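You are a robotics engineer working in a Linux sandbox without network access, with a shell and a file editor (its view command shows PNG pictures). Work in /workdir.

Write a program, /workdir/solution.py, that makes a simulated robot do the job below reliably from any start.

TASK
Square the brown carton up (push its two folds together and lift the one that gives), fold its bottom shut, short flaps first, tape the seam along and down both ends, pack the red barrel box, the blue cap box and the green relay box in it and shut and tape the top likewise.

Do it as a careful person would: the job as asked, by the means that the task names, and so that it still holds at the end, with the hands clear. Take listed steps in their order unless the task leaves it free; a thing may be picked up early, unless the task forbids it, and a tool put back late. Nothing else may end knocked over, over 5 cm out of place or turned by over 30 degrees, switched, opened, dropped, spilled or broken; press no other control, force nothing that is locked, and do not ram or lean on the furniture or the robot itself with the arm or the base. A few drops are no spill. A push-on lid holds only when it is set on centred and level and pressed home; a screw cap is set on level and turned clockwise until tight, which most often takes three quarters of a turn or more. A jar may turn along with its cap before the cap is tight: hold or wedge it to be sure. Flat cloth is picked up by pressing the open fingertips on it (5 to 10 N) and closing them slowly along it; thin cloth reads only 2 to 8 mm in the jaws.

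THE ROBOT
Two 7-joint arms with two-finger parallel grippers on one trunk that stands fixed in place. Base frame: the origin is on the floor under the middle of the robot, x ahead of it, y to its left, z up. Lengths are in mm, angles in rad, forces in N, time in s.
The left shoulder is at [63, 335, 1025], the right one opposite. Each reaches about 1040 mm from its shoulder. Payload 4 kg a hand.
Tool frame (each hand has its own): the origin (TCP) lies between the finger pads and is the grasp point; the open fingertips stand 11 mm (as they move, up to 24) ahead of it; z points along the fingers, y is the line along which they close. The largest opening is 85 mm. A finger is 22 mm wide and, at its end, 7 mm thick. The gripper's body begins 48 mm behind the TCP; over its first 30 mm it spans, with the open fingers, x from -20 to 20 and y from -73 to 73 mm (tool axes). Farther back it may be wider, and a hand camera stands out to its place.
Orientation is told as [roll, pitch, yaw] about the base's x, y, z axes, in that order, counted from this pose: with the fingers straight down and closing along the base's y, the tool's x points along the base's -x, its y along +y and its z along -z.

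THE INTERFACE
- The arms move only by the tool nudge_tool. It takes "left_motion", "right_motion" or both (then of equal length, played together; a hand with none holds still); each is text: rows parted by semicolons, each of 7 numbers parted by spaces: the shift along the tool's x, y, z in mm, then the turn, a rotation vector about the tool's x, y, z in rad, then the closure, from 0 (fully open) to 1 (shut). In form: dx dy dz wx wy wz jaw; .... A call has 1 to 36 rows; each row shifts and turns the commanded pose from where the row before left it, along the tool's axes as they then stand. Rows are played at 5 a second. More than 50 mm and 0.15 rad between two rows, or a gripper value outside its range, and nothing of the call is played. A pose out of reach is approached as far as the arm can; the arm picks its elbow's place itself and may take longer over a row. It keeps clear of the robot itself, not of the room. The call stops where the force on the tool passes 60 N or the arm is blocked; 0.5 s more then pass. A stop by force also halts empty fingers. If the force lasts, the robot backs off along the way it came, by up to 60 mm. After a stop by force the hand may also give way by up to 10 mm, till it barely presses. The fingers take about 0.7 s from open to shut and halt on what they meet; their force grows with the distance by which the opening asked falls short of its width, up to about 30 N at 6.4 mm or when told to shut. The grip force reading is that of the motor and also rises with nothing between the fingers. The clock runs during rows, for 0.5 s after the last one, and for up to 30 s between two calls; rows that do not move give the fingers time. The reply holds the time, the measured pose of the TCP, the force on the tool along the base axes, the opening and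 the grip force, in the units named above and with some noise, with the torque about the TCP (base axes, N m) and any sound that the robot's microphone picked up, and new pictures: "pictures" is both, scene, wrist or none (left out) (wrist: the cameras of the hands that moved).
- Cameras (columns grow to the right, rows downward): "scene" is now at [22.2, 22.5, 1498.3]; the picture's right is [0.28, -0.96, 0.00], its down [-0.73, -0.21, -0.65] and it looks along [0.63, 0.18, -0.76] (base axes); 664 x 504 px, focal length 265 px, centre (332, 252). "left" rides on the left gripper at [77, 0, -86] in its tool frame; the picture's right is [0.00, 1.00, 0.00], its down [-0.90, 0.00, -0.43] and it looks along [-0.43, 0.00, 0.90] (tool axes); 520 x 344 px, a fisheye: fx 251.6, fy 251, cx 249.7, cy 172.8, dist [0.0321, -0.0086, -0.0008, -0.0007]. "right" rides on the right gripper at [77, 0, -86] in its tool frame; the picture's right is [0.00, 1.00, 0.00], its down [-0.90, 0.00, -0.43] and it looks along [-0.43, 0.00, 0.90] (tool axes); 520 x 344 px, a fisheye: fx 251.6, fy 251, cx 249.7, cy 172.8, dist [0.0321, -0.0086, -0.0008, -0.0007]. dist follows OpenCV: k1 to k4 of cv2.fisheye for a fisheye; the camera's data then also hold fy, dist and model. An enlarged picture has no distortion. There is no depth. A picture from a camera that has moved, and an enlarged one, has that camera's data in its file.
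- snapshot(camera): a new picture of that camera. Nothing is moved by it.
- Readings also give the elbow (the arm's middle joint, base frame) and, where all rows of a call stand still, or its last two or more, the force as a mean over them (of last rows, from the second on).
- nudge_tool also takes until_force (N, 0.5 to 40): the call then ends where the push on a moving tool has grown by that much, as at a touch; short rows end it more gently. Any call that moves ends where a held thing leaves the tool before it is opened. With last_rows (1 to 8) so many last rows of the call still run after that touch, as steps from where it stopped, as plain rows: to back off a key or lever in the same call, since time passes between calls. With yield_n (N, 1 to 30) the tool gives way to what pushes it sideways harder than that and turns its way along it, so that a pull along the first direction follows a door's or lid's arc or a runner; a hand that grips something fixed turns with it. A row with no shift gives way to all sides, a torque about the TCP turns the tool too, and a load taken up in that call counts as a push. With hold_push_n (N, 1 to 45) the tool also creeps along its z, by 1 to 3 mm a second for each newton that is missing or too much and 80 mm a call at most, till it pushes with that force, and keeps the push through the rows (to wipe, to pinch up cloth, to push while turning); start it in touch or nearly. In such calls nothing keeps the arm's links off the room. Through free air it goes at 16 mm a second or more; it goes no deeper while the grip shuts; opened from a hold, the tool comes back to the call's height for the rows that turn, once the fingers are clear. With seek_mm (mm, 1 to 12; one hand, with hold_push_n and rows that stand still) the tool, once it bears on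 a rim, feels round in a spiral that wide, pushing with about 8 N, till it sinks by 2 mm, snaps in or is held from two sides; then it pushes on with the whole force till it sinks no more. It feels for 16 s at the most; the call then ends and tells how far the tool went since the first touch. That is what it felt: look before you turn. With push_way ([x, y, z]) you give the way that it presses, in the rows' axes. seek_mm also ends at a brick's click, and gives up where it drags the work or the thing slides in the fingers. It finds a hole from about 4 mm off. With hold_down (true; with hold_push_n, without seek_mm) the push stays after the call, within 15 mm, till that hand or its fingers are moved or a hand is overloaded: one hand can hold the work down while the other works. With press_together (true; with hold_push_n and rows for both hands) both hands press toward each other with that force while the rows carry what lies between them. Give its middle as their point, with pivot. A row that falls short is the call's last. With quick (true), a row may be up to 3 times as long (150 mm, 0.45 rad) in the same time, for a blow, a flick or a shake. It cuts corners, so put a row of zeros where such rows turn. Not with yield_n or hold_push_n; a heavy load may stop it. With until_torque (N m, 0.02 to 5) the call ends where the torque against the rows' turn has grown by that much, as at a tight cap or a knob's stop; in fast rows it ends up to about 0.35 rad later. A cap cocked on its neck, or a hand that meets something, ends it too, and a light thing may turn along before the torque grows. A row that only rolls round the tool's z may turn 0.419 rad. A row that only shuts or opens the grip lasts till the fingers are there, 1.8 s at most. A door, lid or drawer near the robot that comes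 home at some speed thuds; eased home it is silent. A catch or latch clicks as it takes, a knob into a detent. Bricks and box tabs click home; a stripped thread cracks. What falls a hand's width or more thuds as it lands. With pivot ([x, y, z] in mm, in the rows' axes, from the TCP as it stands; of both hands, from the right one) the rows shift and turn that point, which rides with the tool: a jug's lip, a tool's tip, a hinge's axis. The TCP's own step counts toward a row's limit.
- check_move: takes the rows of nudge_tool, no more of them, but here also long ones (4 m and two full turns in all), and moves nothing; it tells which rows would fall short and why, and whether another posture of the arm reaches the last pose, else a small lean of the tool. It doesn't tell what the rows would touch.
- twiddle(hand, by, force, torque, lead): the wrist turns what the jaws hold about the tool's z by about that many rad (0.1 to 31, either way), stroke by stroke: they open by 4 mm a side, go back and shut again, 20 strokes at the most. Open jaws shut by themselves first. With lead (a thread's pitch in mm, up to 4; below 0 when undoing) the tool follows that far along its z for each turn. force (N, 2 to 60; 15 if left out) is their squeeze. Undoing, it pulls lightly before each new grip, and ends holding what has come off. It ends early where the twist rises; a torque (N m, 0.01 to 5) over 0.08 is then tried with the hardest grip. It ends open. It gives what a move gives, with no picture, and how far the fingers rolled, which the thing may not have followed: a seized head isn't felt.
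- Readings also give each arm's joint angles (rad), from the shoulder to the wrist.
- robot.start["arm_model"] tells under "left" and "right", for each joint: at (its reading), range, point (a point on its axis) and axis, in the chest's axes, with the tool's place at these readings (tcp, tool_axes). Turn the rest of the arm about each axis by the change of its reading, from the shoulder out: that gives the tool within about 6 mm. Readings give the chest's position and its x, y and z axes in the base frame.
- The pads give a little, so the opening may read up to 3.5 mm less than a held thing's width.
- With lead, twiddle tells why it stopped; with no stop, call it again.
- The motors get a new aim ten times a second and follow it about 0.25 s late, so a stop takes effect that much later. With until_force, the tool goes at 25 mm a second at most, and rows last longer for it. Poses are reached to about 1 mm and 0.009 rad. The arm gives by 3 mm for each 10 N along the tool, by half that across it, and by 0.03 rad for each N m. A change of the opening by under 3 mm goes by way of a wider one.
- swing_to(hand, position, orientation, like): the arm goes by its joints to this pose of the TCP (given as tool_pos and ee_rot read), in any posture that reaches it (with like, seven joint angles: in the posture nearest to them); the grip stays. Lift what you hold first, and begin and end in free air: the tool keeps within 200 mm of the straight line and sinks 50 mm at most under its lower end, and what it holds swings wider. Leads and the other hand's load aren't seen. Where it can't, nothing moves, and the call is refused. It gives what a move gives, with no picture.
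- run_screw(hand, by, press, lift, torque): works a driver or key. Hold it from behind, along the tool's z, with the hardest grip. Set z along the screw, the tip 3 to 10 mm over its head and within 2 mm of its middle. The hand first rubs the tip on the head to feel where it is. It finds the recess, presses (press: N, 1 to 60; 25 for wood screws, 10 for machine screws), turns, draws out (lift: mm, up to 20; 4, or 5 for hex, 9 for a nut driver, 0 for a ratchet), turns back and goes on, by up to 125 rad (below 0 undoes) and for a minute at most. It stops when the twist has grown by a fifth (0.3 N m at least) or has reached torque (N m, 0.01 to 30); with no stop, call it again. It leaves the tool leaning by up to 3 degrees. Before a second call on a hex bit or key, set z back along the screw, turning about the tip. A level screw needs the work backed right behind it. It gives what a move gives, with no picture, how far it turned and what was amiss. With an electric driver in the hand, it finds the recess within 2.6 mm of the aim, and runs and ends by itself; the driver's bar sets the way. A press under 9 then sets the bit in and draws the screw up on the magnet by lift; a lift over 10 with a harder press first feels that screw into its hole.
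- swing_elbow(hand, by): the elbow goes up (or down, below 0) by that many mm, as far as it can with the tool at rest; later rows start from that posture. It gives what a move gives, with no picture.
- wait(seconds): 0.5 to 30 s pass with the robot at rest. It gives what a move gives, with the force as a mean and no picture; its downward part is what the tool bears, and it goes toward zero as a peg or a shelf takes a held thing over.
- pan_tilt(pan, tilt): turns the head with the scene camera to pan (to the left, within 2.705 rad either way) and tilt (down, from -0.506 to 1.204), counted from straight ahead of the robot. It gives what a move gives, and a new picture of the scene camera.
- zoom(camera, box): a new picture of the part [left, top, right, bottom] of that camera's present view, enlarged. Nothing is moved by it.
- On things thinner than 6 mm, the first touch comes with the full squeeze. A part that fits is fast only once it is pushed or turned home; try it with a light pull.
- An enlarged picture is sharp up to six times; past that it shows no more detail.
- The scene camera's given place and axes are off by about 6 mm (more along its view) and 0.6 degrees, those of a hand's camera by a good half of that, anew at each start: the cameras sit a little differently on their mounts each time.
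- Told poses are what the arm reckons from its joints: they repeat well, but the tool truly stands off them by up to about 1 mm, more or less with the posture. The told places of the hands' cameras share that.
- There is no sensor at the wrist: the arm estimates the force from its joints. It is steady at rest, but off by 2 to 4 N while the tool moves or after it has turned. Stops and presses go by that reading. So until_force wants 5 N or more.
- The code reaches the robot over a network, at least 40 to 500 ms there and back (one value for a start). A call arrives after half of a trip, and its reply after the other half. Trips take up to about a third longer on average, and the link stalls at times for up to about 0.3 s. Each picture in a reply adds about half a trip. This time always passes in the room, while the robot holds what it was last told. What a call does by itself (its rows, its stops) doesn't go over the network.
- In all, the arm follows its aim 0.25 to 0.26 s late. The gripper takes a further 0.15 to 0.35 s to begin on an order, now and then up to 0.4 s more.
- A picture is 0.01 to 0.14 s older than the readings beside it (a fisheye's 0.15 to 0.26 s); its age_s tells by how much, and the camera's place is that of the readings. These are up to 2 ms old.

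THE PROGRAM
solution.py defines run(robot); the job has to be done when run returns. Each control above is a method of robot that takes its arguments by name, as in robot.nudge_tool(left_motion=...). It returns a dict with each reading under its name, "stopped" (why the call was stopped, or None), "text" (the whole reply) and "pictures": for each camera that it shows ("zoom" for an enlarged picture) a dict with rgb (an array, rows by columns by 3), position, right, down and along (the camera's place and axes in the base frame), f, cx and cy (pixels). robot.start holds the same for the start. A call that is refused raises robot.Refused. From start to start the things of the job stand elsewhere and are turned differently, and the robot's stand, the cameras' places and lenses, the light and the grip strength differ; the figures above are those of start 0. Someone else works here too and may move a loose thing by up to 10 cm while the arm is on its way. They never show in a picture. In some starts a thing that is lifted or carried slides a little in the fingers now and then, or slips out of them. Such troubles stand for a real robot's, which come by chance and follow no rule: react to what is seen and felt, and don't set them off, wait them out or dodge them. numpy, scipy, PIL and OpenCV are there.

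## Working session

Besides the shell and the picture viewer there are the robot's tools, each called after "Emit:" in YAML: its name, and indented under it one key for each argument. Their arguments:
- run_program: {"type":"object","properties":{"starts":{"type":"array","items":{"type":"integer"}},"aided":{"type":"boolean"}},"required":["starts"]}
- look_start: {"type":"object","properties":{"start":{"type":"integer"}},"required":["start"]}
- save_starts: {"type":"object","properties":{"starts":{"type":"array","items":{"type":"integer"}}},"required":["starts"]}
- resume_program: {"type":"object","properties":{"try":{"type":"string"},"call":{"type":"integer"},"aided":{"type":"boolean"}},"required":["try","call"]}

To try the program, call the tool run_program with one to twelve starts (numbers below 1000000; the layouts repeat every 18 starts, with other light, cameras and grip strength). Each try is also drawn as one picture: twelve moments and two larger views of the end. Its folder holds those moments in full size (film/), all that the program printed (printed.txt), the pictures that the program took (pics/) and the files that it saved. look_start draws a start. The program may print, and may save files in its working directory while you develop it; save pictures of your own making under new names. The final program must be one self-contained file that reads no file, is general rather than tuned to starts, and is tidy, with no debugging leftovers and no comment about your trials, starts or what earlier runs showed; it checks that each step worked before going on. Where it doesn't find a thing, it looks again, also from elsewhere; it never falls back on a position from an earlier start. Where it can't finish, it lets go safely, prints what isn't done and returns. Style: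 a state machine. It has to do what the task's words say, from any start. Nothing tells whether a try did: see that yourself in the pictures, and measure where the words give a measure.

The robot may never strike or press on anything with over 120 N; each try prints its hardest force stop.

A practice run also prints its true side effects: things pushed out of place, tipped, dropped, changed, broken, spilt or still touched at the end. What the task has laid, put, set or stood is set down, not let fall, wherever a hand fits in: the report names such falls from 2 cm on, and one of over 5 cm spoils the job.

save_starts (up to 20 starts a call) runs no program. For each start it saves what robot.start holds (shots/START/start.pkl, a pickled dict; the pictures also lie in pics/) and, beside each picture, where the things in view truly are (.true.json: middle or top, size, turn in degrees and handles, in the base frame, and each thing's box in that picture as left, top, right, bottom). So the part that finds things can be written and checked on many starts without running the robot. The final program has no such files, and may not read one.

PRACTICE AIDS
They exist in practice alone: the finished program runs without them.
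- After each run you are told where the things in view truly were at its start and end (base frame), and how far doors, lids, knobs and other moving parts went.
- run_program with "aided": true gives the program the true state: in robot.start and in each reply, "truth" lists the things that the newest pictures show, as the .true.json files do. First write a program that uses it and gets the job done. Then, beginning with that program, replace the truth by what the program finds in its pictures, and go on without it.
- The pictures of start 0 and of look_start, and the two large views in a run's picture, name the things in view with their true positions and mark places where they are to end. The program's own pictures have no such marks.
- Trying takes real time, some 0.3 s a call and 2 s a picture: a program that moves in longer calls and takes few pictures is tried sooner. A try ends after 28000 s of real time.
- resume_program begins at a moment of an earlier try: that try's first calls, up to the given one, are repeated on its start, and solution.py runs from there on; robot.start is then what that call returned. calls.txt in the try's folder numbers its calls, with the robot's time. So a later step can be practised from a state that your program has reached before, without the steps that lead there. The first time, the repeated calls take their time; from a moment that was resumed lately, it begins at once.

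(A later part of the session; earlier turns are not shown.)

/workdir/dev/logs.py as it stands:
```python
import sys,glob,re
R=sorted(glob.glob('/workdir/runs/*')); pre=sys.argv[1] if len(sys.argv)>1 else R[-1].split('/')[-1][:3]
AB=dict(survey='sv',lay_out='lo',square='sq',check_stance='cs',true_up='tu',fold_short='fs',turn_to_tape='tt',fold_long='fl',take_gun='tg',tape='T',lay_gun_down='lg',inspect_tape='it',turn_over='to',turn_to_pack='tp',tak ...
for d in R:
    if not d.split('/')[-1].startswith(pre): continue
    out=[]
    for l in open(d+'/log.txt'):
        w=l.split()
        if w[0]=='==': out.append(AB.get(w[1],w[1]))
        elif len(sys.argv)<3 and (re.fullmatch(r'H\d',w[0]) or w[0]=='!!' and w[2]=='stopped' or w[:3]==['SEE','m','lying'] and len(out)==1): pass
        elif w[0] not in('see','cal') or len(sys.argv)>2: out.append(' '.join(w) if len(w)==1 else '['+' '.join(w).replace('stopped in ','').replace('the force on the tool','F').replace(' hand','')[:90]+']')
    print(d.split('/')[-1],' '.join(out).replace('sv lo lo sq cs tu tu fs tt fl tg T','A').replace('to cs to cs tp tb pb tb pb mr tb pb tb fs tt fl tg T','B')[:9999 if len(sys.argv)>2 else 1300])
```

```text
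truly, at the start (base frame, mm): brown carton middle [551.0, 53.0, 742.0], turned -79.0 degrees; red barrel box middle [478.0, 290.0, 755.0], turned 69.0 degrees; brown carton inside top [510.0, 45.0, 818.0], turned -79.0 degrees; blue cap box middle [631.0, 294.0, 758.0], turned 142.0 degrees; green relay box middle [708.0, 152.0, 756.0], turned 85.0 degrees; brown carton back bottom flap middle [495.0, -110.0, 751.0], turned to 0.0 degrees (shut 90.0, open 0.0); brown carton back wall middle [579.0, -94.0, 751.0], turned to 178.0 degrees (shut 90.0, open 0.0); brown carton back top flap middle [664.0, -78.0, 751.0], turned to 0.0 degrees (shut 90.0, open 0.0); brown carton front bottom flap middle [466.0, 37.0, 742.0], turned to 0.0 degrees (shut 90.0, open 0.0); brown carton left bottom flap middle [464.0, 72.0, 748.0], turned to 0.0 degrees (shut 90.0, open 0.0); brown carton left wall middle [545.0, 88.0, 748.0], turned to 2.0 degrees (shut 90.0, open 0.0); brown carton front top flap middle [636.0, 70.0, 742.0], turned to 0.0 degrees (shut 90.0, open 0.0); brown carton left top flap middle [626.0, 103.0, 748.0], turned to 0.0 degrees (shut 90.0, open 0.0); red tape gun middle [559.0, -431.0, 769.0], turned 10.0 degrees; leaflet middle [905.0, 26.0, 873.0], turned -82.0 degrees
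truly, at the end (base frame, mm): brown carton middle [467.0, -2.0, 790.0], turned 8.0 degrees; red barrel box middle [398.0, -89.0, 762.0], turned -80.0 degrees; brown carton inside top [477.0, -78.0, 748.0], turned 8.0 degrees; blue cap box middle [555.0, -65.0, 765.0], turned 97.0 degrees; green relay box middle [477.0, -79.0, 760.0], turned -82.0 degrees; brown carton back top flap middle [478.0, -117.0, 838.0], turned to 90.2 degrees (shut 90.0, open 0.0); brown carton back wall middle [483.0, -155.0, 790.0], turned to 88.7 degrees (shut 90.0, open 0.0); red tape gun middle [562.0, -428.0, 769.0], turned 11.0 degrees; brown carton left top flap middle [402.0, -89.0, 834.0], turned to 90.0 degrees (shut 90.0, open 0.0); brown carton right top flap middle [548.0, -68.0, 834.0], turned to 90.0 degrees (shut 90.0, open 0.0); brown carton left wall middle [364.0, -94.0, 790.0], turned to 91.3 degrees (shut 90.0, open 0.0); brown carton front top flap middle [472.0, -40.0, 838.0], turned to 90.3 degrees (shut 90.0, open 0.0); brown carton back bottom flap middle [478.0, -117.0, 742.0], turned to 90.0 degrees (shut 90.0, open 0.0); brown carton left bottom flap middle [402.0, -89.0, 745.0], turned to 89.7 degrees (shut 90.0, open 0.0); brown carton right wall middle [586.0, -64.0, 790.0], turned to 91.3 degrees (shut 90.0, open 0.0)
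truly, parts that move: brown carton back bottom flap turns from 90 (shut) to 0 (open) degrees: 0 at the start, 0 to 90.4 on the way, 90 at the end; brown carton back wall turns from 90 (shut) to 0 (open) degrees: 178 at the start, 45 to 178 on the way, 88.7 at the end; brown carton back top flap turns from 90 (shut) to 0 (open) degrees: 0 at the start, -1.5 to 90.3 on the way, 90.2 at the end; brown carton front bottom flap turns from 90 (shut) to 0 (open) degrees: 0 at the start, -0.1 to 90.4 on the way, 90 at the end; brown carton left bottom flap turns from 90 (shut) to 0 (open) degrees: 0 at the start, -0.3 to 148.8 on the way, 89.7 at the end; brown carton left wall turns from 90 (shut) to 0 (open) degrees: 2 at the start, 2 to 135 on the way, 91.3 at the end; brown carton front top flap turns from 90 (shut) to 0 (open) degrees: 0 at the start, -3.3 to 90.3 on the way, 90.3 at the end; brown carton left top flap turns from 90 (shut) to 0 (open) degrees: 0 at the start, 0 to 126.9 on the way, 90 at the end

start 11: the program ran to its end; ended at 1158 s after 480 calls; force stops 0; side effects: none; picture: runs/051_start11/film.png
truly, at the start (base frame, mm): brown carton middle [575.0, 83.0, 742.0], turned -88.0 degrees; red barrel box middle [414.0, 363.0, 755.0], turned 124.0 degrees; brown carton inside top [533.0, 82.0, 818.0], turned -88.0 degrees; blue cap box middle [538.0, 273.0, 758.0], turned -45.0 degrees; green relay box middle [631.0, 390.0, 756.0], turned 80.0 degrees; brown carton back wall middle [580.0, -67.0, 751.0], turned to 178.0 degrees (shut 90.0, open 0.0); brown carton back bottom flap middle [493.0, -69.0, 751.0], turned to 0.0 degrees (shut 90.0, open 0.0); brown carton back top flap middle [666.0, -64.0, 751.0], turned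 to 0.0 degrees (shut 90.0, open 0.0); brown carton front bottom flap middle [489.0, 81.0, 742.0], turned to 0.0 degrees (shut 90.0, open 0.0); brown carton left bottom flap middle [492.0, 116.0, 748.0], turned to 0.0 degrees (shut 90.0, open 0.0); brown carton left wall middle [574.0, 118.0, 748.0], turned to 2.0 degrees (shut 90.0, open 0.0); brown carton front top flap middle [662.0, 86.0, 742.0], turned to 0.0 degrees (shut 90.0, open 0.0); brown carton left top flap middle [657.0, 121.0, 748.0], turned to 0.0 degrees (shut 90.0, open 0.0); red tape gun middle [559.0, -331.0, 769.0], turned 10.0 degrees; leaflet middle [864.0, -58.0, 873.0], turned -87.0 degrees
truly, at the end (base frame, mm): brown carton middle [463.0, 37.0, 790.0], turned 6.0 degrees; red barrel box middle [396.0, -45.0, 762.0], turned -81.0 degrees; brown carton inside top [472.0, -39.0, 748.0], turned 6.0 degrees; blue cap box middle [553.0, -29.0, 765.0], turned -85.0 degrees; green relay box middle [473.0, -41.0, 760.0], turned -83.0 degrees; red tape gun middle [561.0, -330.0, 769.0], turned 11.0 degrees; brown carton back top flap middle [479.0, -77.0, 838.0], turned to 90.2 degrees (shut 90.0, open 0.0); brown carton back wall middle [483.0, -115.0, 790.0], turned to 91.1 degrees (shut 90.0, open 0.0); brown carton left top flap middle [400.0, -47.0, 834.0], turned to 90.0 degrees (shut 90.0, open 0.0); wide-bore barrel middle [550.0, -560.0, 752.0], turned -90.0 degrees; brown carton right top flap middle [547.0, -32.0, 834.0], turned to 90.0 degrees (shut 90.0, open 0.0); brown carton left wall middle [362.0, -52.0, 790.0], turned to 88.9 degrees (shut 90.0, open 0.0); brown carton front top flap middle [468.0, -1.0, 838.0], turned to 90.3 degrees (shut 90.0, open 0.0); wide-bore barrel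 middle [480.0, -630.0, 752.0], turned -10.0 degrees; brown carton back bottom flap middle [479.0, -77.0, 742.0], turned to 90.0 degrees (shut 90.0, open 0.0)
truly, parts that move: brown carton back wall turns from 90 (shut) to 0 (open) degrees: 178 at the start, 45.1 to 178 on the way, 91.1 at the end; brown carton back bottom flap turns from 90 (shut) to 0 (open) degrees: 0 at the start, -0.3 to 90.3 on the way, 90 at the end; brown carton back top flap turns from 90 (shut) to 0 (open) degrees: 0 at the start, -1.1 to 90.3 on the way, 90.2 at the end; brown carton front bottom flap turns from 90 (shut) to 0 (open) degrees: 0 at the start, 0 to 90.3 on the way, 90 at the end; brown carton left bottom flap turns from 90 (shut) to 0 (open) degrees: 0 at the start, -0.5 to 148.2 on the way, 89.7 at the end; brown carton left wall turns from 90 (shut) to 0 (open) degrees: 2 at the start, 2 to 134.9 on the way, 88.9 at the end; brown carton front top flap turns from 90 (shut) to 0 (open) degrees: 0 at the start, -3.9 to 90.3 on the way, 90.3 at the end; brown carton left top flap turns from 90 (shut) to 0 (open) degrees: 0 at the start, 0 to 125.7 on the way, 90 at the end

start 12: the program ran to its end; ended at 1298 s after 562 calls; force stops 0; side effects: none; picture: runs/051_start12/film.png
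truly, at the start (base frame, mm): brown carton middle [543.0, -37.0, 742.0], turned -82.0 degrees; red barrel box middle [487.0, 283.0, 755.0], turned 91.0 degrees; brown carton inside top [502.0, -43.0, 818.0], turned -82.0 degrees; blue cap box middle [633.0, 301.0, 758.0], turned -160.0 degrees; green relay box middle [591.0, 153.0, 756.0], turned -147.0 degrees; brown carton back wall middle [563.0, -186.0, 751.0], turned to 178.0 degrees (shut 90.0, open 0.0); brown carton back bottom flap middle [478.0, -197.0, 751.0], turned to 0.0 degrees (shut 90.0, open 0.0); brown carton left wall middle [539.0, -2.0, 748.0], turned to 2.0 degrees (shut 90.0, open 0.0); brown carton front bottom flap middle [458.0, -49.0, 742.0], turned to 0.0 degrees (shut 90.0, open 0.0); brown carton back top flap middle [649.0, -174.0, 751.0], turned to 0.0 degrees (shut 90.0, open 0.0); brown carton left bottom flap middle [457.0, -13.0, 748.0], turned to 0.0 degrees (shut 90.0, open 0.0); brown carton front top flap middle [629.0, -26.0, 742.0], turned to 0.0 degrees (shut 90.0, open 0.0); brown carton left top flap middle [620.0, 9.0, 748.0], turned to 0.0 degrees (shut 90.0, open 0.0); red tape gun middle [559.0, -431.0, 769.0], turned 10.0 degrees; leaflet middle [915.0, -79.0, 873.0], turned -88.0 degrees
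truly, at the end (base frame, mm): brown carton middle [463.0, -1.0, 790.0], turned 5.0 degrees; red barrel box middle [392.0, -79.0, 762.0], turned -84.0 degrees; brown carton inside top [470.0, -77.0, 748.0], turned 5.0 degrees; blue cap box middle [470.0, -72.0, 762.0], turned 96.0 degrees; green relay box middle [550.0, -69.0, 764.0], turned 93.0 degrees; brown carton back top flap middle [474.0, -116.0, 838.0], turned to 90.2 degrees (shut 90.0, open 0.0); brown carton back wall middle [477.0, -154.0, 790.0], turned to 90.0 degrees (shut 90.0, open 0.0); red tape gun middle [562.0, -430.0, 769.0], turned 11.0 degrees; brown carton left top flap middle [397.0, -84.0, 834.0], turned to 90.0 degrees (shut 90.0, open 0.0); brown carton right top flap middle [544.0, -71.0, 834.0], turned to 90.0 degrees (shut 90.0, open 0.0); brown carton front top flap middle [467.0, -39.0, 838.0], turned to 90.3 degrees (shut 90.0, open 0.0); brown carton left wall middle [359.0, -87.0, 790.0], turned to 90.0 degrees (shut 90.0, open 0.0); brown carton back bottom flap middle [474.0, -116.0, 742.0], turned to 90.0 degrees (shut 90.0, open 0.0); brown carton left bottom flap middle [397.0, -84.0, 745.0], turned to 89.7 degrees (shut 90.0, open 0.0); brown carton right wall middle [582.0, -67.0, 790.0], turned to 90.0 degrees (shut 90.0, open 0.0)
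truly, parts that move: brown carton back wall turns from 90 (shut) to 0 (open) degrees: 178 at the start, 45 to 178 on the way, 90 at the end; brown carton back bottom flap turns from 90 (shut) to 0 (open) degrees: 0 at the start, -0.3 to 90.4 on the way, 90 at the end; brown carton left wall turns from 90 (shut) to 0 (open) degrees: 2 at the start, 2 to 135 on the way, 90 at the end; brown carton front bottom flap turns from 90 (shut) to 0 (open) degrees: 0 at the start, -0.2 to 90.4 on the way, 90 at the end; brown carton back top flap turns from 90 (shut) to 0 (open) degrees: 0 at the start, -1 to 90.3 on the way, 90.2 at the end; brown carton left bottom flap turns from 90 (shut) to 0 (open) degrees: 0 at the start, 0 to 146.9 on the way, 89.7 at the end; brown carton front top flap turns from 90 (shut) to 0 (open) degrees: 0 at the start, -2.4 to 90.3 on the way, 90.3 at the end; brown carton left top flap turns from 90 (shut) to 0 (open) degrees: 0 at the start, 0 to 126.5 on the way, 90 at the end

start 13: the program ran to its end; ended at 1208 s after 498 calls; force stops 0; side effects: none; picture: runs/051_start13/film.png
truly, at the start (base frame, mm): brown carton middle [537.0, -40.0, 742.0], turned -83.0 degrees; red barrel box middle [618.0, 138.0, 755.0], turned 4.0 degrees; brown carton inside top [495.0, -45.0, 818.0], turned -83.0 degrees; blue cap box middle [691.0, 259.0, 758.0], turned 36.0 degrees; green relay box middle [572.0, 396.0, 756.0], turned 120.0 degrees; brown carton front bottom flap middle [452.0, -51.0, 742.0], turned to 0.0 degrees (shut 90.0, open 0.0); brown carton left bottom flap middle [451.0, -16.0, 748.0], turned to 0.0 degrees (shut 90.0, open 0.0); brown carton back bottom flap middle [471.0, -200.0, 751.0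], turned to 0.0 degrees (shut 90.0, open 0.0); brown carton left wall middle [533.0, -5.0, 748.0], turned to 2.0 degrees (shut 90.0, open 0.0); brown carton back wall middle [557.0, -189.0, 751.0], turned to 178.0 degrees (shut 90.0, open 0.0); brown carton left top flap middle [614.0, 6.0, 748.0], turned to 0.0 degrees (shut 90.0, open 0.0); brown carton front top flap middle [623.0, -29.0, 742.0], turned to 0.0 degrees (shut 90.0, open 0.0); brown carton back top flap middle [642.0, -177.0, 751.0], turned to 0.0 degrees (shut 90.0, open 0.0); red tape gun middle [559.0, -381.0, 769.0], turned 10.0 degrees
truly, at the end (base frame, mm): brown carton middle [467.0, 1.0, 790.0], turned 5.0 degrees; red barrel box middle [554.0, -69.0, 762.0], turned -85.0 degrees; brown carton inside top [474.0, -76.0, 748.0], turned 5.0 degrees; blue cap box middle [476.0, -77.0, 762.0], turned -84.0 degrees; green relay box middle [396.0, -80.0, 764.0], turned -84.0 degrees; brown carton back top flap middle [479.0, -114.0, 838.0], turned to 90.2 degrees (shut 90.0, open 0.0); red tape gun middle [562.0, -379.0, 769.0], turned 11.0 degrees; brown carton back wall middle [482.0, -152.0, 790.0], turned to 90.6 degrees (shut 90.0, open 0.0); brown carton left top flap middle [401.0, -82.0, 834.0], turned to 90.0 degrees (shut 90.0, open 0.0); brown carton right top flap middle [548.0, -69.0, 834.0], turned to 90.0 degrees (shut 90.0, open 0.0); brown carton front top flap middle [470.0, -37.0, 838.0], turned to 90.3 degrees (shut 90.0, open 0.0); brown carton left wall middle [363.0, -86.0, 790.0], turned to 89.4 degrees (shut 90.0, open 0.0); brown carton back bottom flap middle [479.0, -114.0, 742.0], turned to 90.0 degrees (shut 90.0, open 0.0); brown carton left bottom flap middle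 [401.0, -82.0, 745.0], turned to 89.7 degrees (shut 90.0, open 0.0); brown carton right wall middle [586.0, -66.0, 790.0], turned to 89.4 degrees (shut 90.0, open 0.0); wide-bore barrel middle [550.0, -610.0, 752.0], turned -90.0 degrees
truly, parts that move: brown carton front bottom flap turns from 90 (shut) to 0 (open) degrees: 0 at the start, -0.2 to 90.5 on the way, 90 at the end; brown carton left bottom flap turns from 90 (shut) to 0 (open) degrees: 0 at the start, -0.3 to 141.7 on the way, 89.7 at the end; brown carton back bottom flap turns from 90 (shut) to 0 (open) degrees: 0 at the start, -0.6 to 90.6 on the way, 90 at the end; brown carton left wall turns from 90 (shut) to 0 (open) degrees: 2 at the start, 2 to 134.3 on the way, 89.4 at the end; brown carton back wall turns from 90 (shut) to 0 (open) degrees: 178 at the start, 45.7 to 178 on the way, 90.6 at the end; brown carton left top flap turns from 90 (shut) to 0 (open) degrees: 0 at the start, 0 to 127.1 on the way, 90 at the end; brown carton front top flap turns from 90 (shut) to 0 (open) degrees: 0 at the start, -2.3 to 90.3 on the way, 90.3 at the end; brown carton back top flap turns from 90 (shut) to 0 (open) degrees: 0 at the start, -1.5 to 90.3 on the way, 90.2 at the end

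start 14: the program ran to its end; ended at 1382 s after 612 calls; force stops 0; side effects: none; picture: runs/051_start14/film.png
truly, at the start (base frame, mm): brown carton middle [458.0, -50.0, 742.0], turned -99.0 degrees; red barrel box middle [501.0, 179.0, 755.0], turned 8.0 degrees; brown carton inside top [417.0, -44.0, 818.0], turned -99.0 degrees; blue cap box middle [470.0, 330.0, 758.0], turned 57.0 degrees; green relay box middle [652.0, 195.0, 756.0], turned 164.0 degrees; brown carton back top flap middle [520.0, -212.0, 751.0], turned to 0.0 degrees (shut 90.0, open 0.0); brown carton front top flap middle [544.0, -64.0, 742.0], turned to 0.0 degrees (shut 90.0, open 0.0); brown carton back wall middle [435.0, -198.0, 751.0], turned to 178.0 degrees (shut 90.0, open 0.0); brown carton left top flap middle [545.0, -29.0, 748.0], turned to 0.0 degrees (shut 90.0, open 0.0); brown carton left wall middle [464.0, -16.0, 748.0], turned to 2.0 degrees (shut 90.0, open 0.0); leaflet middle [772.0, -105.0, 873.0], turned -86.0 degrees; brown carton back bottom flap middle [349.0, -185.0, 751.0], turned to 0.0 degrees (shut 90.0, open 0.0); brown carton front bottom flap middle [373.0, -37.0, 742.0], turned to 0.0 degrees (shut 90.0, open 0.0); brown carton left bottom flap middle [383.0, -3.0, 748.0], turned to 0.0 degrees (shut 90.0, open 0.0); red tape gun middle [459.0, -431.0, 769.0], turned 10.0 degrees
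truly, at the end (base frame, mm): brown carton middle [350.0, -10.0, 790.0], turned 20.0 degrees; red barrel box middle [451.0, -54.0, 762.0], turned -70.0 degrees; brown carton inside top [376.0, -82.0, 748.0], turned 20.0 degrees; blue cap box middle [305.0, -115.0, 765.0], turned -67.0 degrees; green relay box middle [379.0, -85.0, 760.0], turned 112.0 degrees; red tape gun middle [459.0, -427.0, 769.0], turned 11.0 degrees; brown carton back top flap middle [390.0, -118.0, 838.0], turned to 90.2 degrees (shut 90.0, open 0.0); brown carton back wall middle [403.0, -154.0, 790.0], turned to 90.4 degrees (shut 90.0, open 0.0); brown carton left top flap middle [307.0, -107.0, 834.0], turned to 90.0 degrees (shut 90.0, open 0.0); brown carton right top flap middle [446.0, -57.0, 834.0], turned to 90.0 degrees (shut 90.0, open 0.0); brown carton front top flap middle [363.0, -46.0, 838.0], turned to 90.3 degrees (shut 90.0, open 0.0); brown carton left wall middle [271.0, -120.0, 790.0], turned to 89.6 degrees (shut 90.0, open 0.0); brown carton back bottom flap middle [390.0, -118.0, 742.0], turned to 90.1 degrees (shut 90.0, open 0.0); brown carton right wall middle [482.0, -44.0, 790.0], turned to 89.6 degrees (shut 90.0, open 0.0); brown carton left bottom flap middle [307.0, -107.0, 745.0], turned to 89.8 degrees (shut 90.0, open 0.0)
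truly, parts that move: brown carton back top flap turns from 90 (shut) to 0 (open) degrees: 0 at the start, -0.9 to 90.3 on the way, 90.2 at the end; brown carton front top flap turns from 90 (shut) to 0 (open) degrees: 0 at the start, -3.4 to 90.3 on the way, 90.3 at the end; brown carton back wall turns from 90 (shut) to 0 (open) degrees: 178 at the start, 45 to 178 on the way, 90.4 at the end; brown carton left top flap turns from 90 (shut) to 0 (open) degrees: 0 at the start, 0 to 126.4 on the way, 90 at the end; brown carton left wall turns from 90 (shut) to 0 (open) degrees: 2 at the start, 2 to 135 on the way, 89.6 at the end; brown carton back bottom flap turns from 90 (shut) to 0 (open) degrees: 0 at the start, -0.1 to 90.4 on the way, 90.1 at the end; brown carton front bottom flap turns from 90 (shut) to 0 (open) degrees: 0 at the start, -0.6 to 90.5 on the way, 90.1 at the end; brown carton left bottom flap turns from 90 (shut) to 0 (open) degrees: 0 at the start, -0.2 to 148.9 on the way, 89.8 at the end

start 15: the program ran to its end; ended at 1316 s after 503 calls; force stops 0; side effects: none; picture: runs/051_start15/film.png
truly, at the start (base frame, mm): brown carton middle [580.0, 37.0, 742.0], turned -104.0 degrees; red barrel box middle [504.0, 275.0, 755.0], turned -138.0 degrees; brown carton inside top [539.0, 47.0, 818.0], turned -104.0 degrees; blue cap box middle [727.0, 192.0, 758.0], turned -81.0 degrees; green relay box middle [621.0, 336.0, 756.0], turned 100.0 degrees; brown carton back bottom flap middle [460.0, -87.0, 751.0], turned to 0.0 degrees (shut 90.0, open 0.0); brown carton back wall middle [543.0, -108.0, 751.0], turned to 178.0 degrees (shut 90.0, open 0.0); brown carton left bottom flap middle [509.0, 91.0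, 748.0], turned to 0.0 degrees (shut 90.0, open 0.0); brown carton left wall middle [589.0, 71.0, 748.0], turned to 2.0 degrees (shut 90.0, open 0.0); brown carton back top flap middle [627.0, -130.0, 751.0], turned to 0.0 degrees (shut 90.0, open 0.0); brown carton front bottom flap middle [496.0, 58.0, 742.0], turned to 0.0 degrees (shut 90.0, open 0.0); brown carton left top flap middle [669.0, 51.0, 748.0], turned to 0.0 degrees (shut 90.0, open 0.0); brown carton front top flap middle [664.0, 16.0, 742.0], turned to 0.0 degrees (shut 90.0, open 0.0)
truly, at the end (base frame, mm): brown carton middle [463.0, 1.0, 790.0], turned 5.0 degrees; red barrel box middle [391.0, -82.0, 762.0], turned 97.0 degrees; brown carton inside top [470.0, -75.0, 748.0], turned 5.0 degrees; blue cap box middle [468.0, -70.0, 762.0], turned 96.0 degrees; green relay box middle [548.0, -64.0, 764.0], turned -85.0 degrees; brown carton back top flap middle [475.0, -121.0, 861.0], turned to 52.9 degrees (shut 90.0, open 0.0); brown carton back wall middle [478.0, -152.0, 790.0], turned to 90.2 degrees (shut 90.0, open 0.0); brown carton left top flap middle [397.0, -82.0, 836.0], turned to 87.3 degrees (shut 90.0, open 0.0); brown carton front top flap middle [466.0, -29.0, 861.0], turned to 52.8 degrees (shut 90.0, open 0.0); brown carton right top flap middle [544.0, -68.0, 836.0], turned to 87.3 degrees (shut 90.0, open 0.0); red tape gun middle [660.0, -230.0, 767.0], turned -124.0 degrees; brown carton left wall middle [359.0, -86.0, 790.0], turned to 89.8 degrees (shut 90.0, open 0.0); brown carton back bottom flap middle [474.0, -114.0, 742.0], turned to 90.0 degrees (shut 90.0, open 0.0); brown carton left bottom flap middle [397.0, -82.0, 745.0], turned to 89.7 degrees (shut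 90.0, open 0.0); brown carton right wall middle [581.0, -65.0, 790.0], turned to 89.8 degrees (shut 90.0, open 0.0)
truly, parts that move: brown carton back bottom flap turns from 90 (shut) to 0 (open) degrees: 0 at the start, -0.1 to 90.4 on the way, 90 at the end; brown carton back wall turns from 90 (shut) to 0 (open) degrees: 178 at the start, 45 to 178 on the way, 90.2 at the end; brown carton left bottom flap turns from 90 (shut) to 0 (open) degrees: 0 at the start, -0.1 to 150.1 on the way, 89.7 at the end; brown carton left wall turns from 90 (shut) to 0 (open) degrees: 2 at the start, 2 to 135 on the way, 89.8 at the end; brown carton back top flap turns from 90 (shut) to 0 (open) degrees: 0 at the start, -0.5 to 90.3 on the way, 52.9 at the end; brown carton front bottom flap turns from 90 (shut) to 0 (open) degrees: 0 at the start, -0.2 to 90.5 on the way, 90 at the end; brown carton left top flap turns from 90 (shut) to 0 (open) degrees: 0 at the start, 0 to 127 on the way, 87.3 at the end; brown carton front top flap turns from 90 (shut) to 0 (open) degrees: 0 at the start, -1.7 to 90.3 on the way, 52.8 at the end

start 16: the program ran to its end; ended at 1285 s after 494 calls; force stops 0; side effects: none; picture: runs/051_start16/film.png
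truly, at the start (base frame, mm): brown carton middle [531.0, 34.0, 742.0], turned -111.0 degrees; red barrel box middle [466.0, 266.0, 755.0], turned 100.0 degrees; brown carton inside top [492.0, 49.0, 818.0], turned -111.0 degrees; blue cap box middle [579.0, 229.0, 758.0], turned -95.0 degrees; green relay box middle [692.0, 207.0, 756.0], turned -34.0 degrees; brown carton back wall middle [478.0, -106.0, 751.0], turned to 178.0 degrees (shut 90.0, open 0.0); brown carton back bottom flap middle [397.0, -75.0, 751.0], turned to 0.0 degrees (shut 90.0, open 0.0); brown carton front bottom flap middle [451.0, 65.0, 742.0], turned to 0.0 degrees (shut 90.0, open 0.0); brown carton back top flap middle [558.0, -137.0, 751.0], turned to 0.0 degrees (shut 90.0, open 0.0); brown carton left wall middle [544.0, 67.0, 748.0], turned to 2.0 degrees (shut 90.0, open 0.0); brown carton left bottom flap middle [467.0, 97.0, 748.0], turned to 0.0 degrees (shut 90.0, open 0.0); brown carton front top flap middle [612.0, 3.0, 742.0], turned to 0.0 degrees (shut 90.0, open 0.0); brown carton left top flap middle [621.0, 37.0, 748.0], turned to 0.0 degrees (shut 90.0, open 0.0); leaflet middle [862.0, -48.0, 873.0], turned -87.0 degrees
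truly, at the end (base frame, mm): brown carton middle [466.0, -1.0, 790.0], turned 6.0 degrees; red barrel box middle [395.0, -83.0, 762.0], turned -82.0 degrees; brown carton inside top [473.0, -77.0, 748.0], turned 6.0 degrees; blue cap box middle [553.0, -68.0, 765.0], turned 95.0 degrees; green relay box middle [474.0, -76.0, 760.0], turned -84.0 degrees; brown carton back top flap middle [475.0, -116.0, 838.0], turned to 90.2 degrees (shut 90.0, open 0.0); brown carton back wall middle [479.0, -154.0, 790.0], turned to 89.2 degrees (shut 90.0, open 0.0); red tape gun middle [561.0, -429.0, 769.0], turned 10.0 degrees; brown carton left top flap middle [399.0, -85.0, 834.0], turned to 90.0 degrees (shut 90.0, open 0.0); brown carton right top flap middle [546.0, -70.0, 834.0], turned to 90.0 degrees (shut 90.0, open 0.0); brown carton front top flap middle [470.0, -39.0, 838.0], turned to 90.3 degrees (shut 90.0, open 0.0); brown carton left wall middle [361.0, -89.0, 790.0], turned to 90.8 degrees (shut 90.0, open 0.0); brown carton back bottom flap middle [475.0, -116.0, 742.0], turned to 90.0 degrees (shut 90.0, open 0.0); brown carton left bottom flap middle [399.0, -85.0, 745.0], turned to 89.7 degrees (shut 90.0, open 0.0); brown carton right wall middle [584.0, -67.0, 790.0], turned to 90.8 degrees (shut 90.0, open 0.0)
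truly, parts that move: brown carton back wall turns from 90 (shut) to 0 (open) degrees: 178 at the start, 45 to 178 on the way, 89.2 at the end; brown carton back bottom flap turns from 90 (shut) to 0 (open) degrees: 0 at the start, -0.1 to 90.3 on the way, 90 at the end; brown carton front bottom flap turns from 90 (shut) to 0 (open) degrees: 0 at the start, -0.1 to 90.4 on the way, 90 at the end; brown carton back top flap turns from 90 (shut) to 0 (open) degrees: 0 at the start, -0.4 to 90.3 on the way, 90.2 at the end; brown carton left wall turns from 90 (shut) to 0 (open) degrees: 2 at the start, 2 to 135 on the way, 90.8 at the end; brown carton left bottom flap turns from 90 (shut) to 0 (open) degrees: 0 at the start, 0 to 148 on the way, 89.7 at the end; brown carton front top flap turns from 90 (shut) to 0 (open) degrees: 0 at the start, -5.4 to 90.3 on the way, 90.3 at the end; brown carton left top flap turns from 90 (shut) to 0 (open) degrees: 0 at the start, 0 to 126.8 on the way, 90 at the end

start 17: the program ran to its end; ended at 1127 s after 482 calls; force stops 0; side effects: none; picture: runs/051_start17/film.png
truly, at the start (base frame, mm): brown carton middle [586.0, -57.0, 742.0], turned -106.0 degrees; red barrel box middle [476.0, 281.0, 755.0], turned 37.0 degrees; brown carton inside top [545.0, -46.0, 818.0], turned -106.0 degrees; blue cap box middle [609.0, 271.0, 758.0], turned 152.0 degrees; green relay box middle [622.0, 111.0, 756.0], turned 76.0 degrees; brown carton back wall middle [545.0, -202.0, 751.0], turned to 178.0 degrees (shut 90.0, open 0.0); brown carton back bottom flap middle [462.0, -179.0, 751.0], turned to 0.0 degrees (shut 90.0, open 0.0); brown carton back top flap middle [629.0, -225.0, 751.0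], turned to 0.0 degrees (shut 90.0, open 0.0); brown carton front bottom flap middle [502.0, -34.0, 742.0], turned to 0.0 degrees (shut 90.0, open 0.0); brown carton left wall middle [595.0, -24.0, 748.0], turned to 2.0 degrees (shut 90.0, open 0.0); brown carton left bottom flap middle [516.0, -2.0, 748.0], turned to 0.0 degrees (shut 90.0, open 0.0); brown carton front top flap middle [669.0, -81.0, 742.0], turned to 0.0 degrees (shut 90.0, open 0.0); brown carton left top flap middle [674.0, -46.0, 748.0], turned to 0.0 degrees (shut 90.0, open 0.0); red tape gun middle [559.0, -431.0, 769.0], turned 10.0 degrees; leaflet middle [869.0, -90.0, 873.0], turned -90.0 degrees
truly, at the end (base frame, mm): brown carton middle [467.0, -4.0, 790.0], turned 7.0 degrees; red barrel box middle [398.0, -89.0, 762.0], turned -82.0 degrees; brown carton inside top [476.0, -80.0, 748.0], turned 7.0 degrees; blue cap box middle [554.0, -69.0, 765.0], turned 96.0 degrees; green relay box middle [476.0, -81.0, 760.0], turned -83.0 degrees; brown carton back top flap middle [479.0, -119.0, 838.0], turned to 90.2 degrees (shut 90.0, open 0.0); brown carton back wall middle [483.0, -157.0, 790.0], turned to 89.3 degrees (shut 90.0, open 0.0); red tape gun middle [557.0, -429.0, 769.0], turned 11.0 degrees; brown carton left top flap middle [402.0, -90.0, 834.0], turned to 90.0 degrees (shut 90.0, open 0.0); brown carton right top flap middle [548.0, -71.0, 834.0], turned to 90.0 degrees (shut 90.0, open 0.0); brown carton left wall middle [364.0, -94.0, 790.0], turned to 90.7 degrees (shut 90.0, open 0.0); brown carton front top flap middle [471.0, -42.0, 838.0], turned to 90.3 degrees (shut 90.0, open 0.0); brown carton back bottom flap middle [479.0, -119.0, 742.0], turned to 90.0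 degrees (shut 90.0, open 0.0); brown carton left bottom flap middle [402.0, -90.0, 745.0], turned to 89.7 degrees (shut 90.0, open 0.0); brown carton right wall middle [586.0, -67.0, 790.0], turned to 90.7 degrees (shut 90.0, open 0.0)
truly, parts that move: brown carton back wall turns from 90 (shut) to 0 (open) degrees: 178 at the start, 45 to 178 on the way, 89.3 at the end; brown carton back bottom flap turns from 90 (shut) to 0 (open) degrees: 0 at the start, 0 to 90.4 on the way, 90 at the end; brown carton back top flap turns from 90 (shut) to 0 (open) degrees: 0 at the start, -1.5 to 90.3 on the way, 90.2 at the end; brown carton front bottom flap turns from 90 (shut) to 0 (open) degrees: 0 at the start, 0 to 90.4 on the way, 90 at the end; brown carton left wall turns from 90 (shut) to 0 (open) degrees: 2 at the start, 2 to 135 on the way, 90.7 at the end; brown carton left bottom flap turns from 90 (shut) to 0 (open) degrees: 0 at the start, -0.1 to 149.5 on the way, 89.7 at the end; brown carton front top flap turns from 90 (shut) to 0 (open) degrees: 0 at the start, -3.6 to 90.3 on the way, 90.3 at the end; brown carton left top flap turns from 90 (shut) to 0 (open) degrees: 0 at the start, 0 to 126.4 on the way, 90 at the end

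start 10: the program ran to its end; ended at 646 s after 303 calls; force stops 0; side effects: none; picture: runs/051_start10/film.png
truly, at the start (base frame, mm): brown carton middle [626.0, -5.0, 742.0], turned -75.0 degrees; red barrel box middle [527.0, 199.0, 755.0], turned -140.0 degrees; brown carton inside top [586.0, -16.0, 818.0], turned -75.0 degrees; blue cap box middle [683.0, 193.0, 758.0], turned 76.0 degrees; green relay box middle [681.0, 364.0, 756.0], turned 117.0 degrees; brown carton back bottom flap middle [583.0, -172.0, 751.0], turned to 0.0 degrees (shut 90.0, open 0.0); brown carton back wall middle [666.0, -149.0, 751.0], turned to 178.0 degrees (shut 90.0, open 0.0); brown carton front bottom flap middle [543.0, -28.0, 742.0], turned to 0.0 degrees (shut 90.0, open 0.0); brown carton left bottom flap middle [537.0, 7.0, 748.0], turned to 0.0 degrees (shut 90.0, open 0.0); brown carton left wall middle [617.0, 29.0, 748.0], turned to 2.0 degrees (shut 90.0, open 0.0); brown carton back top flap middle [749.0, -126.0, 751.0], turned to 0.0 degrees (shut 90.0, open 0.0); red tape gun middle [659.0, -381.0, 769.0], turned 10.0 degrees; brown carton front top flap middle [709.0, 18.0, 742.0], turned to 0.0 degrees (shut 90.0, open 0.0); brown carton left top flap middle [696.0, 51.0, 748.0], turned to 0.0 degrees (shut 90.0, open 0.0)
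truly, at the end (base frame, mm): brown carton middle [572.0, 71.0, 790.0], turned 0.0 degrees; red barrel box middle [525.0, 226.0, 755.0], turned -140.0 degrees; brown carton inside top [572.0, -6.0, 748.0], turned 0.0 degrees; blue cap box middle [683.0, 193.0, 758.0], turned 76.0 degrees; green relay box middle [681.0, 364.0, 756.0], turned 117.0 degrees; brown carton back top flap middle [573.0, -82.0, 876.0], turned to 1.1 degrees (shut 90.0, open 0.0); brown carton back wall middle [573.0, -83.0, 790.0], turned to 90.1 degrees (shut 90.0, open 0.0); brown carton left top flap middle [461.0, -6.0, 872.0], turned to 0.0 degrees (shut 90.0, open 0.0); brown carton back bottom flap middle [573.0, -45.0, 742.0], turned to 90.1 degrees (shut 90.0, open 0.0); brown carton right top flap middle [684.0, -6.0, 872.0], turned to 0.8 degrees (shut 90.0, open 0.0); brown carton left wall middle [461.0, -6.0, 790.0], turned to 89.9 degrees (shut 90.0, open 0.0); brown carton left bottom flap middle [499.0, -6.0, 746.0], turned to 90.0 degrees (shut 90.0, open 0.0); brown carton front top flap middle [572.0, 71.0, 876.0], turned to 0.4 degrees (shut 90.0, open 0.0); brown carton right wall middle [684.0, -6.0, 790.0], turned to 89.9 degrees (shut 90.0, open 0.0); brown carton right bottom flap middle [646.0, -6.0, 746.0], turned to 90.0 degrees (shut 90.0, open 0.0); brown carton front bottom flap middle [572.0, 33.0, 742.0], turned to 90.3 degrees (shut 90.0, open 0.0)
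truly, parts that move: brown carton back bottom flap turns from 90 (shut) to 0 (open) degrees: 0 at the start, -0.4 to 90.4 on the way, 90.1 at the end; brown carton back wall turns from 90 (shut) to 0 (open) degrees: 178 at the start, 45 to 178 on the way, 90.1 at the end; brown carton front bottom flap turns from 90 (shut) to 0 (open) degrees: 0 at the start, -0.2 to 90.4 on the way, 90.3 at the end; brown carton left bottom flap turns from 90 (shut) to 0 (open) degrees: 0 at the start, 0 to 151.5 on the way, 90 at the end; brown carton left wall turns from 90 (shut) to 0 (open) degrees: 2 at the start, 2 to 135 on the way, 89.9 at the end; brown carton back top flap turns from 90 (shut) to 0 (open) degrees: 0 at the start, 0 to 3.1 on the way, 1.1 at the end; brown carton front top flap turns from 90 (shut) to 0 (open) degrees: 0 at the start, -0.9 to 0.9 on the way, 0.4 at the end; brown carton left top flap turns from 90 (shut) to 0 (open) degrees: 0 at the start, 0 to 0 on the way, 0 at the end
```

```bash
cd /workdir; python3 dev/logs.py
```

```text
051_start10 A lg [INHAND red tape 5,0,-4 tilt 1 @232 lay_gun_down:14/put:2 w22] it C0.45 C0.59 C0.14 to cs to [AT turn_over:6/carry:8] [!! turn_over: a pose is out of reach of the right arm @292] rec cs [AT check_stance:2/park:7] [!! check_stance: a pose is out of reach of the right arm @296] rec cs [AT check_stance:2/park:7] [!! check_stance: a pose is out of reach of the right arm @297] rec [AT recover:2/back_off:5] [!! recover: a pose is out of reach of the right arm @299] rec [AT recover:2/back_off:5] [!! recover: a pose is out of reach of the right arm @301] [!! back_off: a pose is out of reach of the right arm @303] [!! park: a pose is out of reach of the right arm @303] [!! Not done: pack the red box, pack the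 green box, pack the blue box, fold the top shut, t]
051_start11 sv [CAL 5 [-3.6 4. -3. -0.3 0. 0.1] edge 347.0] [SEE m green 625,389,80,0 m0.10 e-6,-1,0] lo lo sq cs tu tu fs tt fl tg T [INHAND red tape -4,1,0 tilt 90 @190 tape:22 w22] lg it C0.47 C0.24 C0.15 to cs to cs tp tb pb tb pb mr tb [SEE m green 625,389,79,0 m0.10 e-6,-1,-1] [SEE c green 625,390,78,0 m0.08 e-6,0,-2] pb tb fs tt fl tg T lg it C0.38 C0.20 C0.13 fg
051_start12 sv lo lo sq cs sq cs tu tu fs tt fl tg T lg it C0.47 C0.26 C0.15 to cs to cs tp tb pb [INHAND red barre -5,1,14 tilt 0 @338 pack_box:7 w44] tb [SEE c green 592,165,-162,0 m0.16 e-1,-1,-6] pb [THUD 357 pack_box:5] [AT pack_box:5/go:1] [!! pack_box: the load slipped out of the left @357] rec tb pb [INHAND green rel -3,1,19 tilt 2 @368 pack_box:5 w46] [STOP 373 pack_box:10 row 3 (left): F changed] mr tb [SEE c blue 643,340,-156,0 m0.11 e-7,-17,7] [AT take_box:20/pick:5] [!! take_box: the blue box has moved @394] rec tb [SEE m blue 919,297,-157,0 m1.00 e258,-94,5] [SEE m blue 942,319,-162,0 m1.00 e281,-72,0] pb [INHAND blue cap -4,1,12 tilt 0 @413 pack_box:7 w45] tb fs tt fl [STOP 465 fold_long:18 row 26 (right): F change] [AT fold_long:18/go:1] rec fl tg T lg it C0.37 C0.25 C0.13 fg
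051_start13 A lg it C0.48 C0.22 C0.15 to cs to cs tp tb pb tb pb mr tb pb tb fs tt fl [STOP 399 fold_long:18 row 27 (right): F change] [AT fold_long:18/go:1] rec fl tg T lg it C0.41 C0.18 C0.12 fg
051_start14 sv [CAL 5 [-0.3 -2.7 16.3 -0.4 0.4 -0.2] edge 249.0] lo lo sq cs tu tu fs tt fl tg T lg it C0.31 C0.37 C0.15 to cs to cs to cs tp tb pb tb [AT take_box:20/pick:5] [!! take_box: the red box has moved @335] rec tb [SEE m red 492,238,12,180 m0.38 e-2,-1,0] [SEE m red 492,238,12,180 m0.38 e-2,-1,0] pb mr tb pb tb fs tt fl tg [AT take_gun:11/go:1] [!! take_gun: the load slipped out of the right @459] rec tg tg fg [INHAND red tape 3,0,-15 tilt 0 @497 fetch_gun:16/put:2 w22] fg tg [AT take_gun:11/go:1] [!! take_gun: the load slipped out of the right @516] rec tg fg [INHAND red tape 3,0,-16 tilt 0 @536 fetch_gun:16/put:2 w22] fg tg T lg it C0.16 C0.31 C0.15 fg
051_start15 A lg [INHAND red tape 237,-8,-116 tilt 175 @216 lay_gun_down:10 w13] [AT lay_gun_down:11/go:1] [!! lay_gun_down: the load slipped out of the right @217] rec it C0.48 C0.21 C0.16 to cs to cs tp tb pb tb pb [INHAND green rel -4,0,13 tilt 0 @318 pack_box:7 w46] mr tb [SEE c blue 725,192,-80,0 m0.19 e-2,0,1] pb tb fs tt fl [STOP 401 fold_long:18 row 26 (right): F change] [AT fold_long:18/go:1] rec fl tg [SEE m orange 589,-235,94,0 m0.37 e-71,-5,-142] [SEE m orange 601,-237,88,0 m0.53 e-59,-7,-148] [SEE m orange 647,-230,-123,180 m0.42 e-13,0,1] [SEE m orange 647,-229,-123,180 m0.42 e-13,1,1] [SEE m orange 647,-230,-123,180 m0.42 e-13,0,1] [SEE m orange 647,-228,-124,180 m0.42 e-13,2,0] [AT take_gun:6/gun_is_home:1] [!! take_gun: the tape gun is not to be seen @445] rec tg [SEE m orange 589,-234,94,0 m0.37 e-71,-4,-142] [SEE m orange 601,-236,88,0 m0.54 e-59,-6,-148] [SEE m orange 647,-229,-123,180 m0.42 e-13,1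,1] [SEE m orange 646,-230,-124,180 m0.43 e-14,0,0] [SEE m orange 647,-230,-123,180 m0.43 e-13,0,1] [SEE m orange 647,-228,-124,180 m0.42 e-13,2,0] [AT take_gun:6/gun_is_home:1] [!! take_gun: the tape gun is not to be seen @461] rec tg [SEE m orange 589,-234,94,0 m0.37 e-71,-4,-142] [SEE m orange 600,-237,88,0 m0.53 e-60,-7,-148] [SEE m orange 647,-230,-123,180 m0.42 e-13,0,1] [
051_start16 sv [CAL 5 [-1.1 4.5 1.7 0.1 0.1 0.8] edge 348.0] lo lo sq cs tu tu fs tt fl tg T lg it C0.50 C0.28 C0.14 to cs to cs tp tb pb tb pb mr tb pb tb fs tt fl [STOP 397 fold_long:18 row 27 (right): F change] [AT fold_long:18/go:1] rec fl tg T lg it C0.40 C0.21 C0.13 fg
051_start17 A [INHAND red tape 4,-6,-1 tilt 89 @205 tape:33 w24] lg it C0.48 C0.25 C0.16 to cs to cs tp tb pb tb pb [STOP 318 pack_box:10 row 3 (left): F changed] mr tb pb tb fs tt fl tg T lg [INHAND red tape 1,0,-6 tilt 74 @465 lay_gun_down:10 w22] [STOP 466 lay_gun_down:11 row 5 (right): F changed] [INHAND red tape 0,2,1 tilt 0 @467 lay_gun_down:14/put:2 w22] it C0.40 C0.19 C0.12 fg
051_start5 sv [CAL 5 [-5.7 0.4 4.3 0.5 -0.1 0.5] edge 298.0] lo lo sq [SEE m lying 509,-46,90,2,0,0 m0.07 e1,6,0] cs tu tu fs tt fl tg T lg it C0.45 C0.11 C0.15 to cs B lg it C0.30 C0.14 C0.13 fg
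051_start6 A lg it C0.46 C0.33 C0.14 B lg it C0.39 C0.25 C0.14 fg
051_start8 sv [CAL 5 [ 0.8 3.5 7.8 -0.3 -0.1 -0.4] edge 300.0] [SEE m blue 461,422,-98,0 m0.12 e6,0,-1] lo lo sq cs tu tu fs tt fl tg T lg it C0.40 C0.21 C0.15 to cs to cs to cs tp tb pb [INHAND red barre -5,0,16 tilt 0 @317 pack_box:5 w44] tb [SEE m blue 461,422,-98,0 m0.12 e6,0,-1] [SEE c blue 505,463,-154,0 m0.62 e10,63,-56] [AT take_box:20/pick:5] [!! take_box: the blue box has moved @333] rec tb [SEE c blue 533,382,-100,0 m0.11 e6,0,-1] pb mr tb pb [INHAND green rel -4,-1,14 tilt 0 @380 pack_box:9 w46] tb fs tt fl [STOP 430 fold_long:18 row 26 (right): F change] [AT fold_long:18/go:1] rec fl tg T lg it C0.28 C0.17 C0.14 fg
051_start9 A lg it C0.45 C0.21 C0.16 B lg it C0.35 C0.15 C0.13 fg
```

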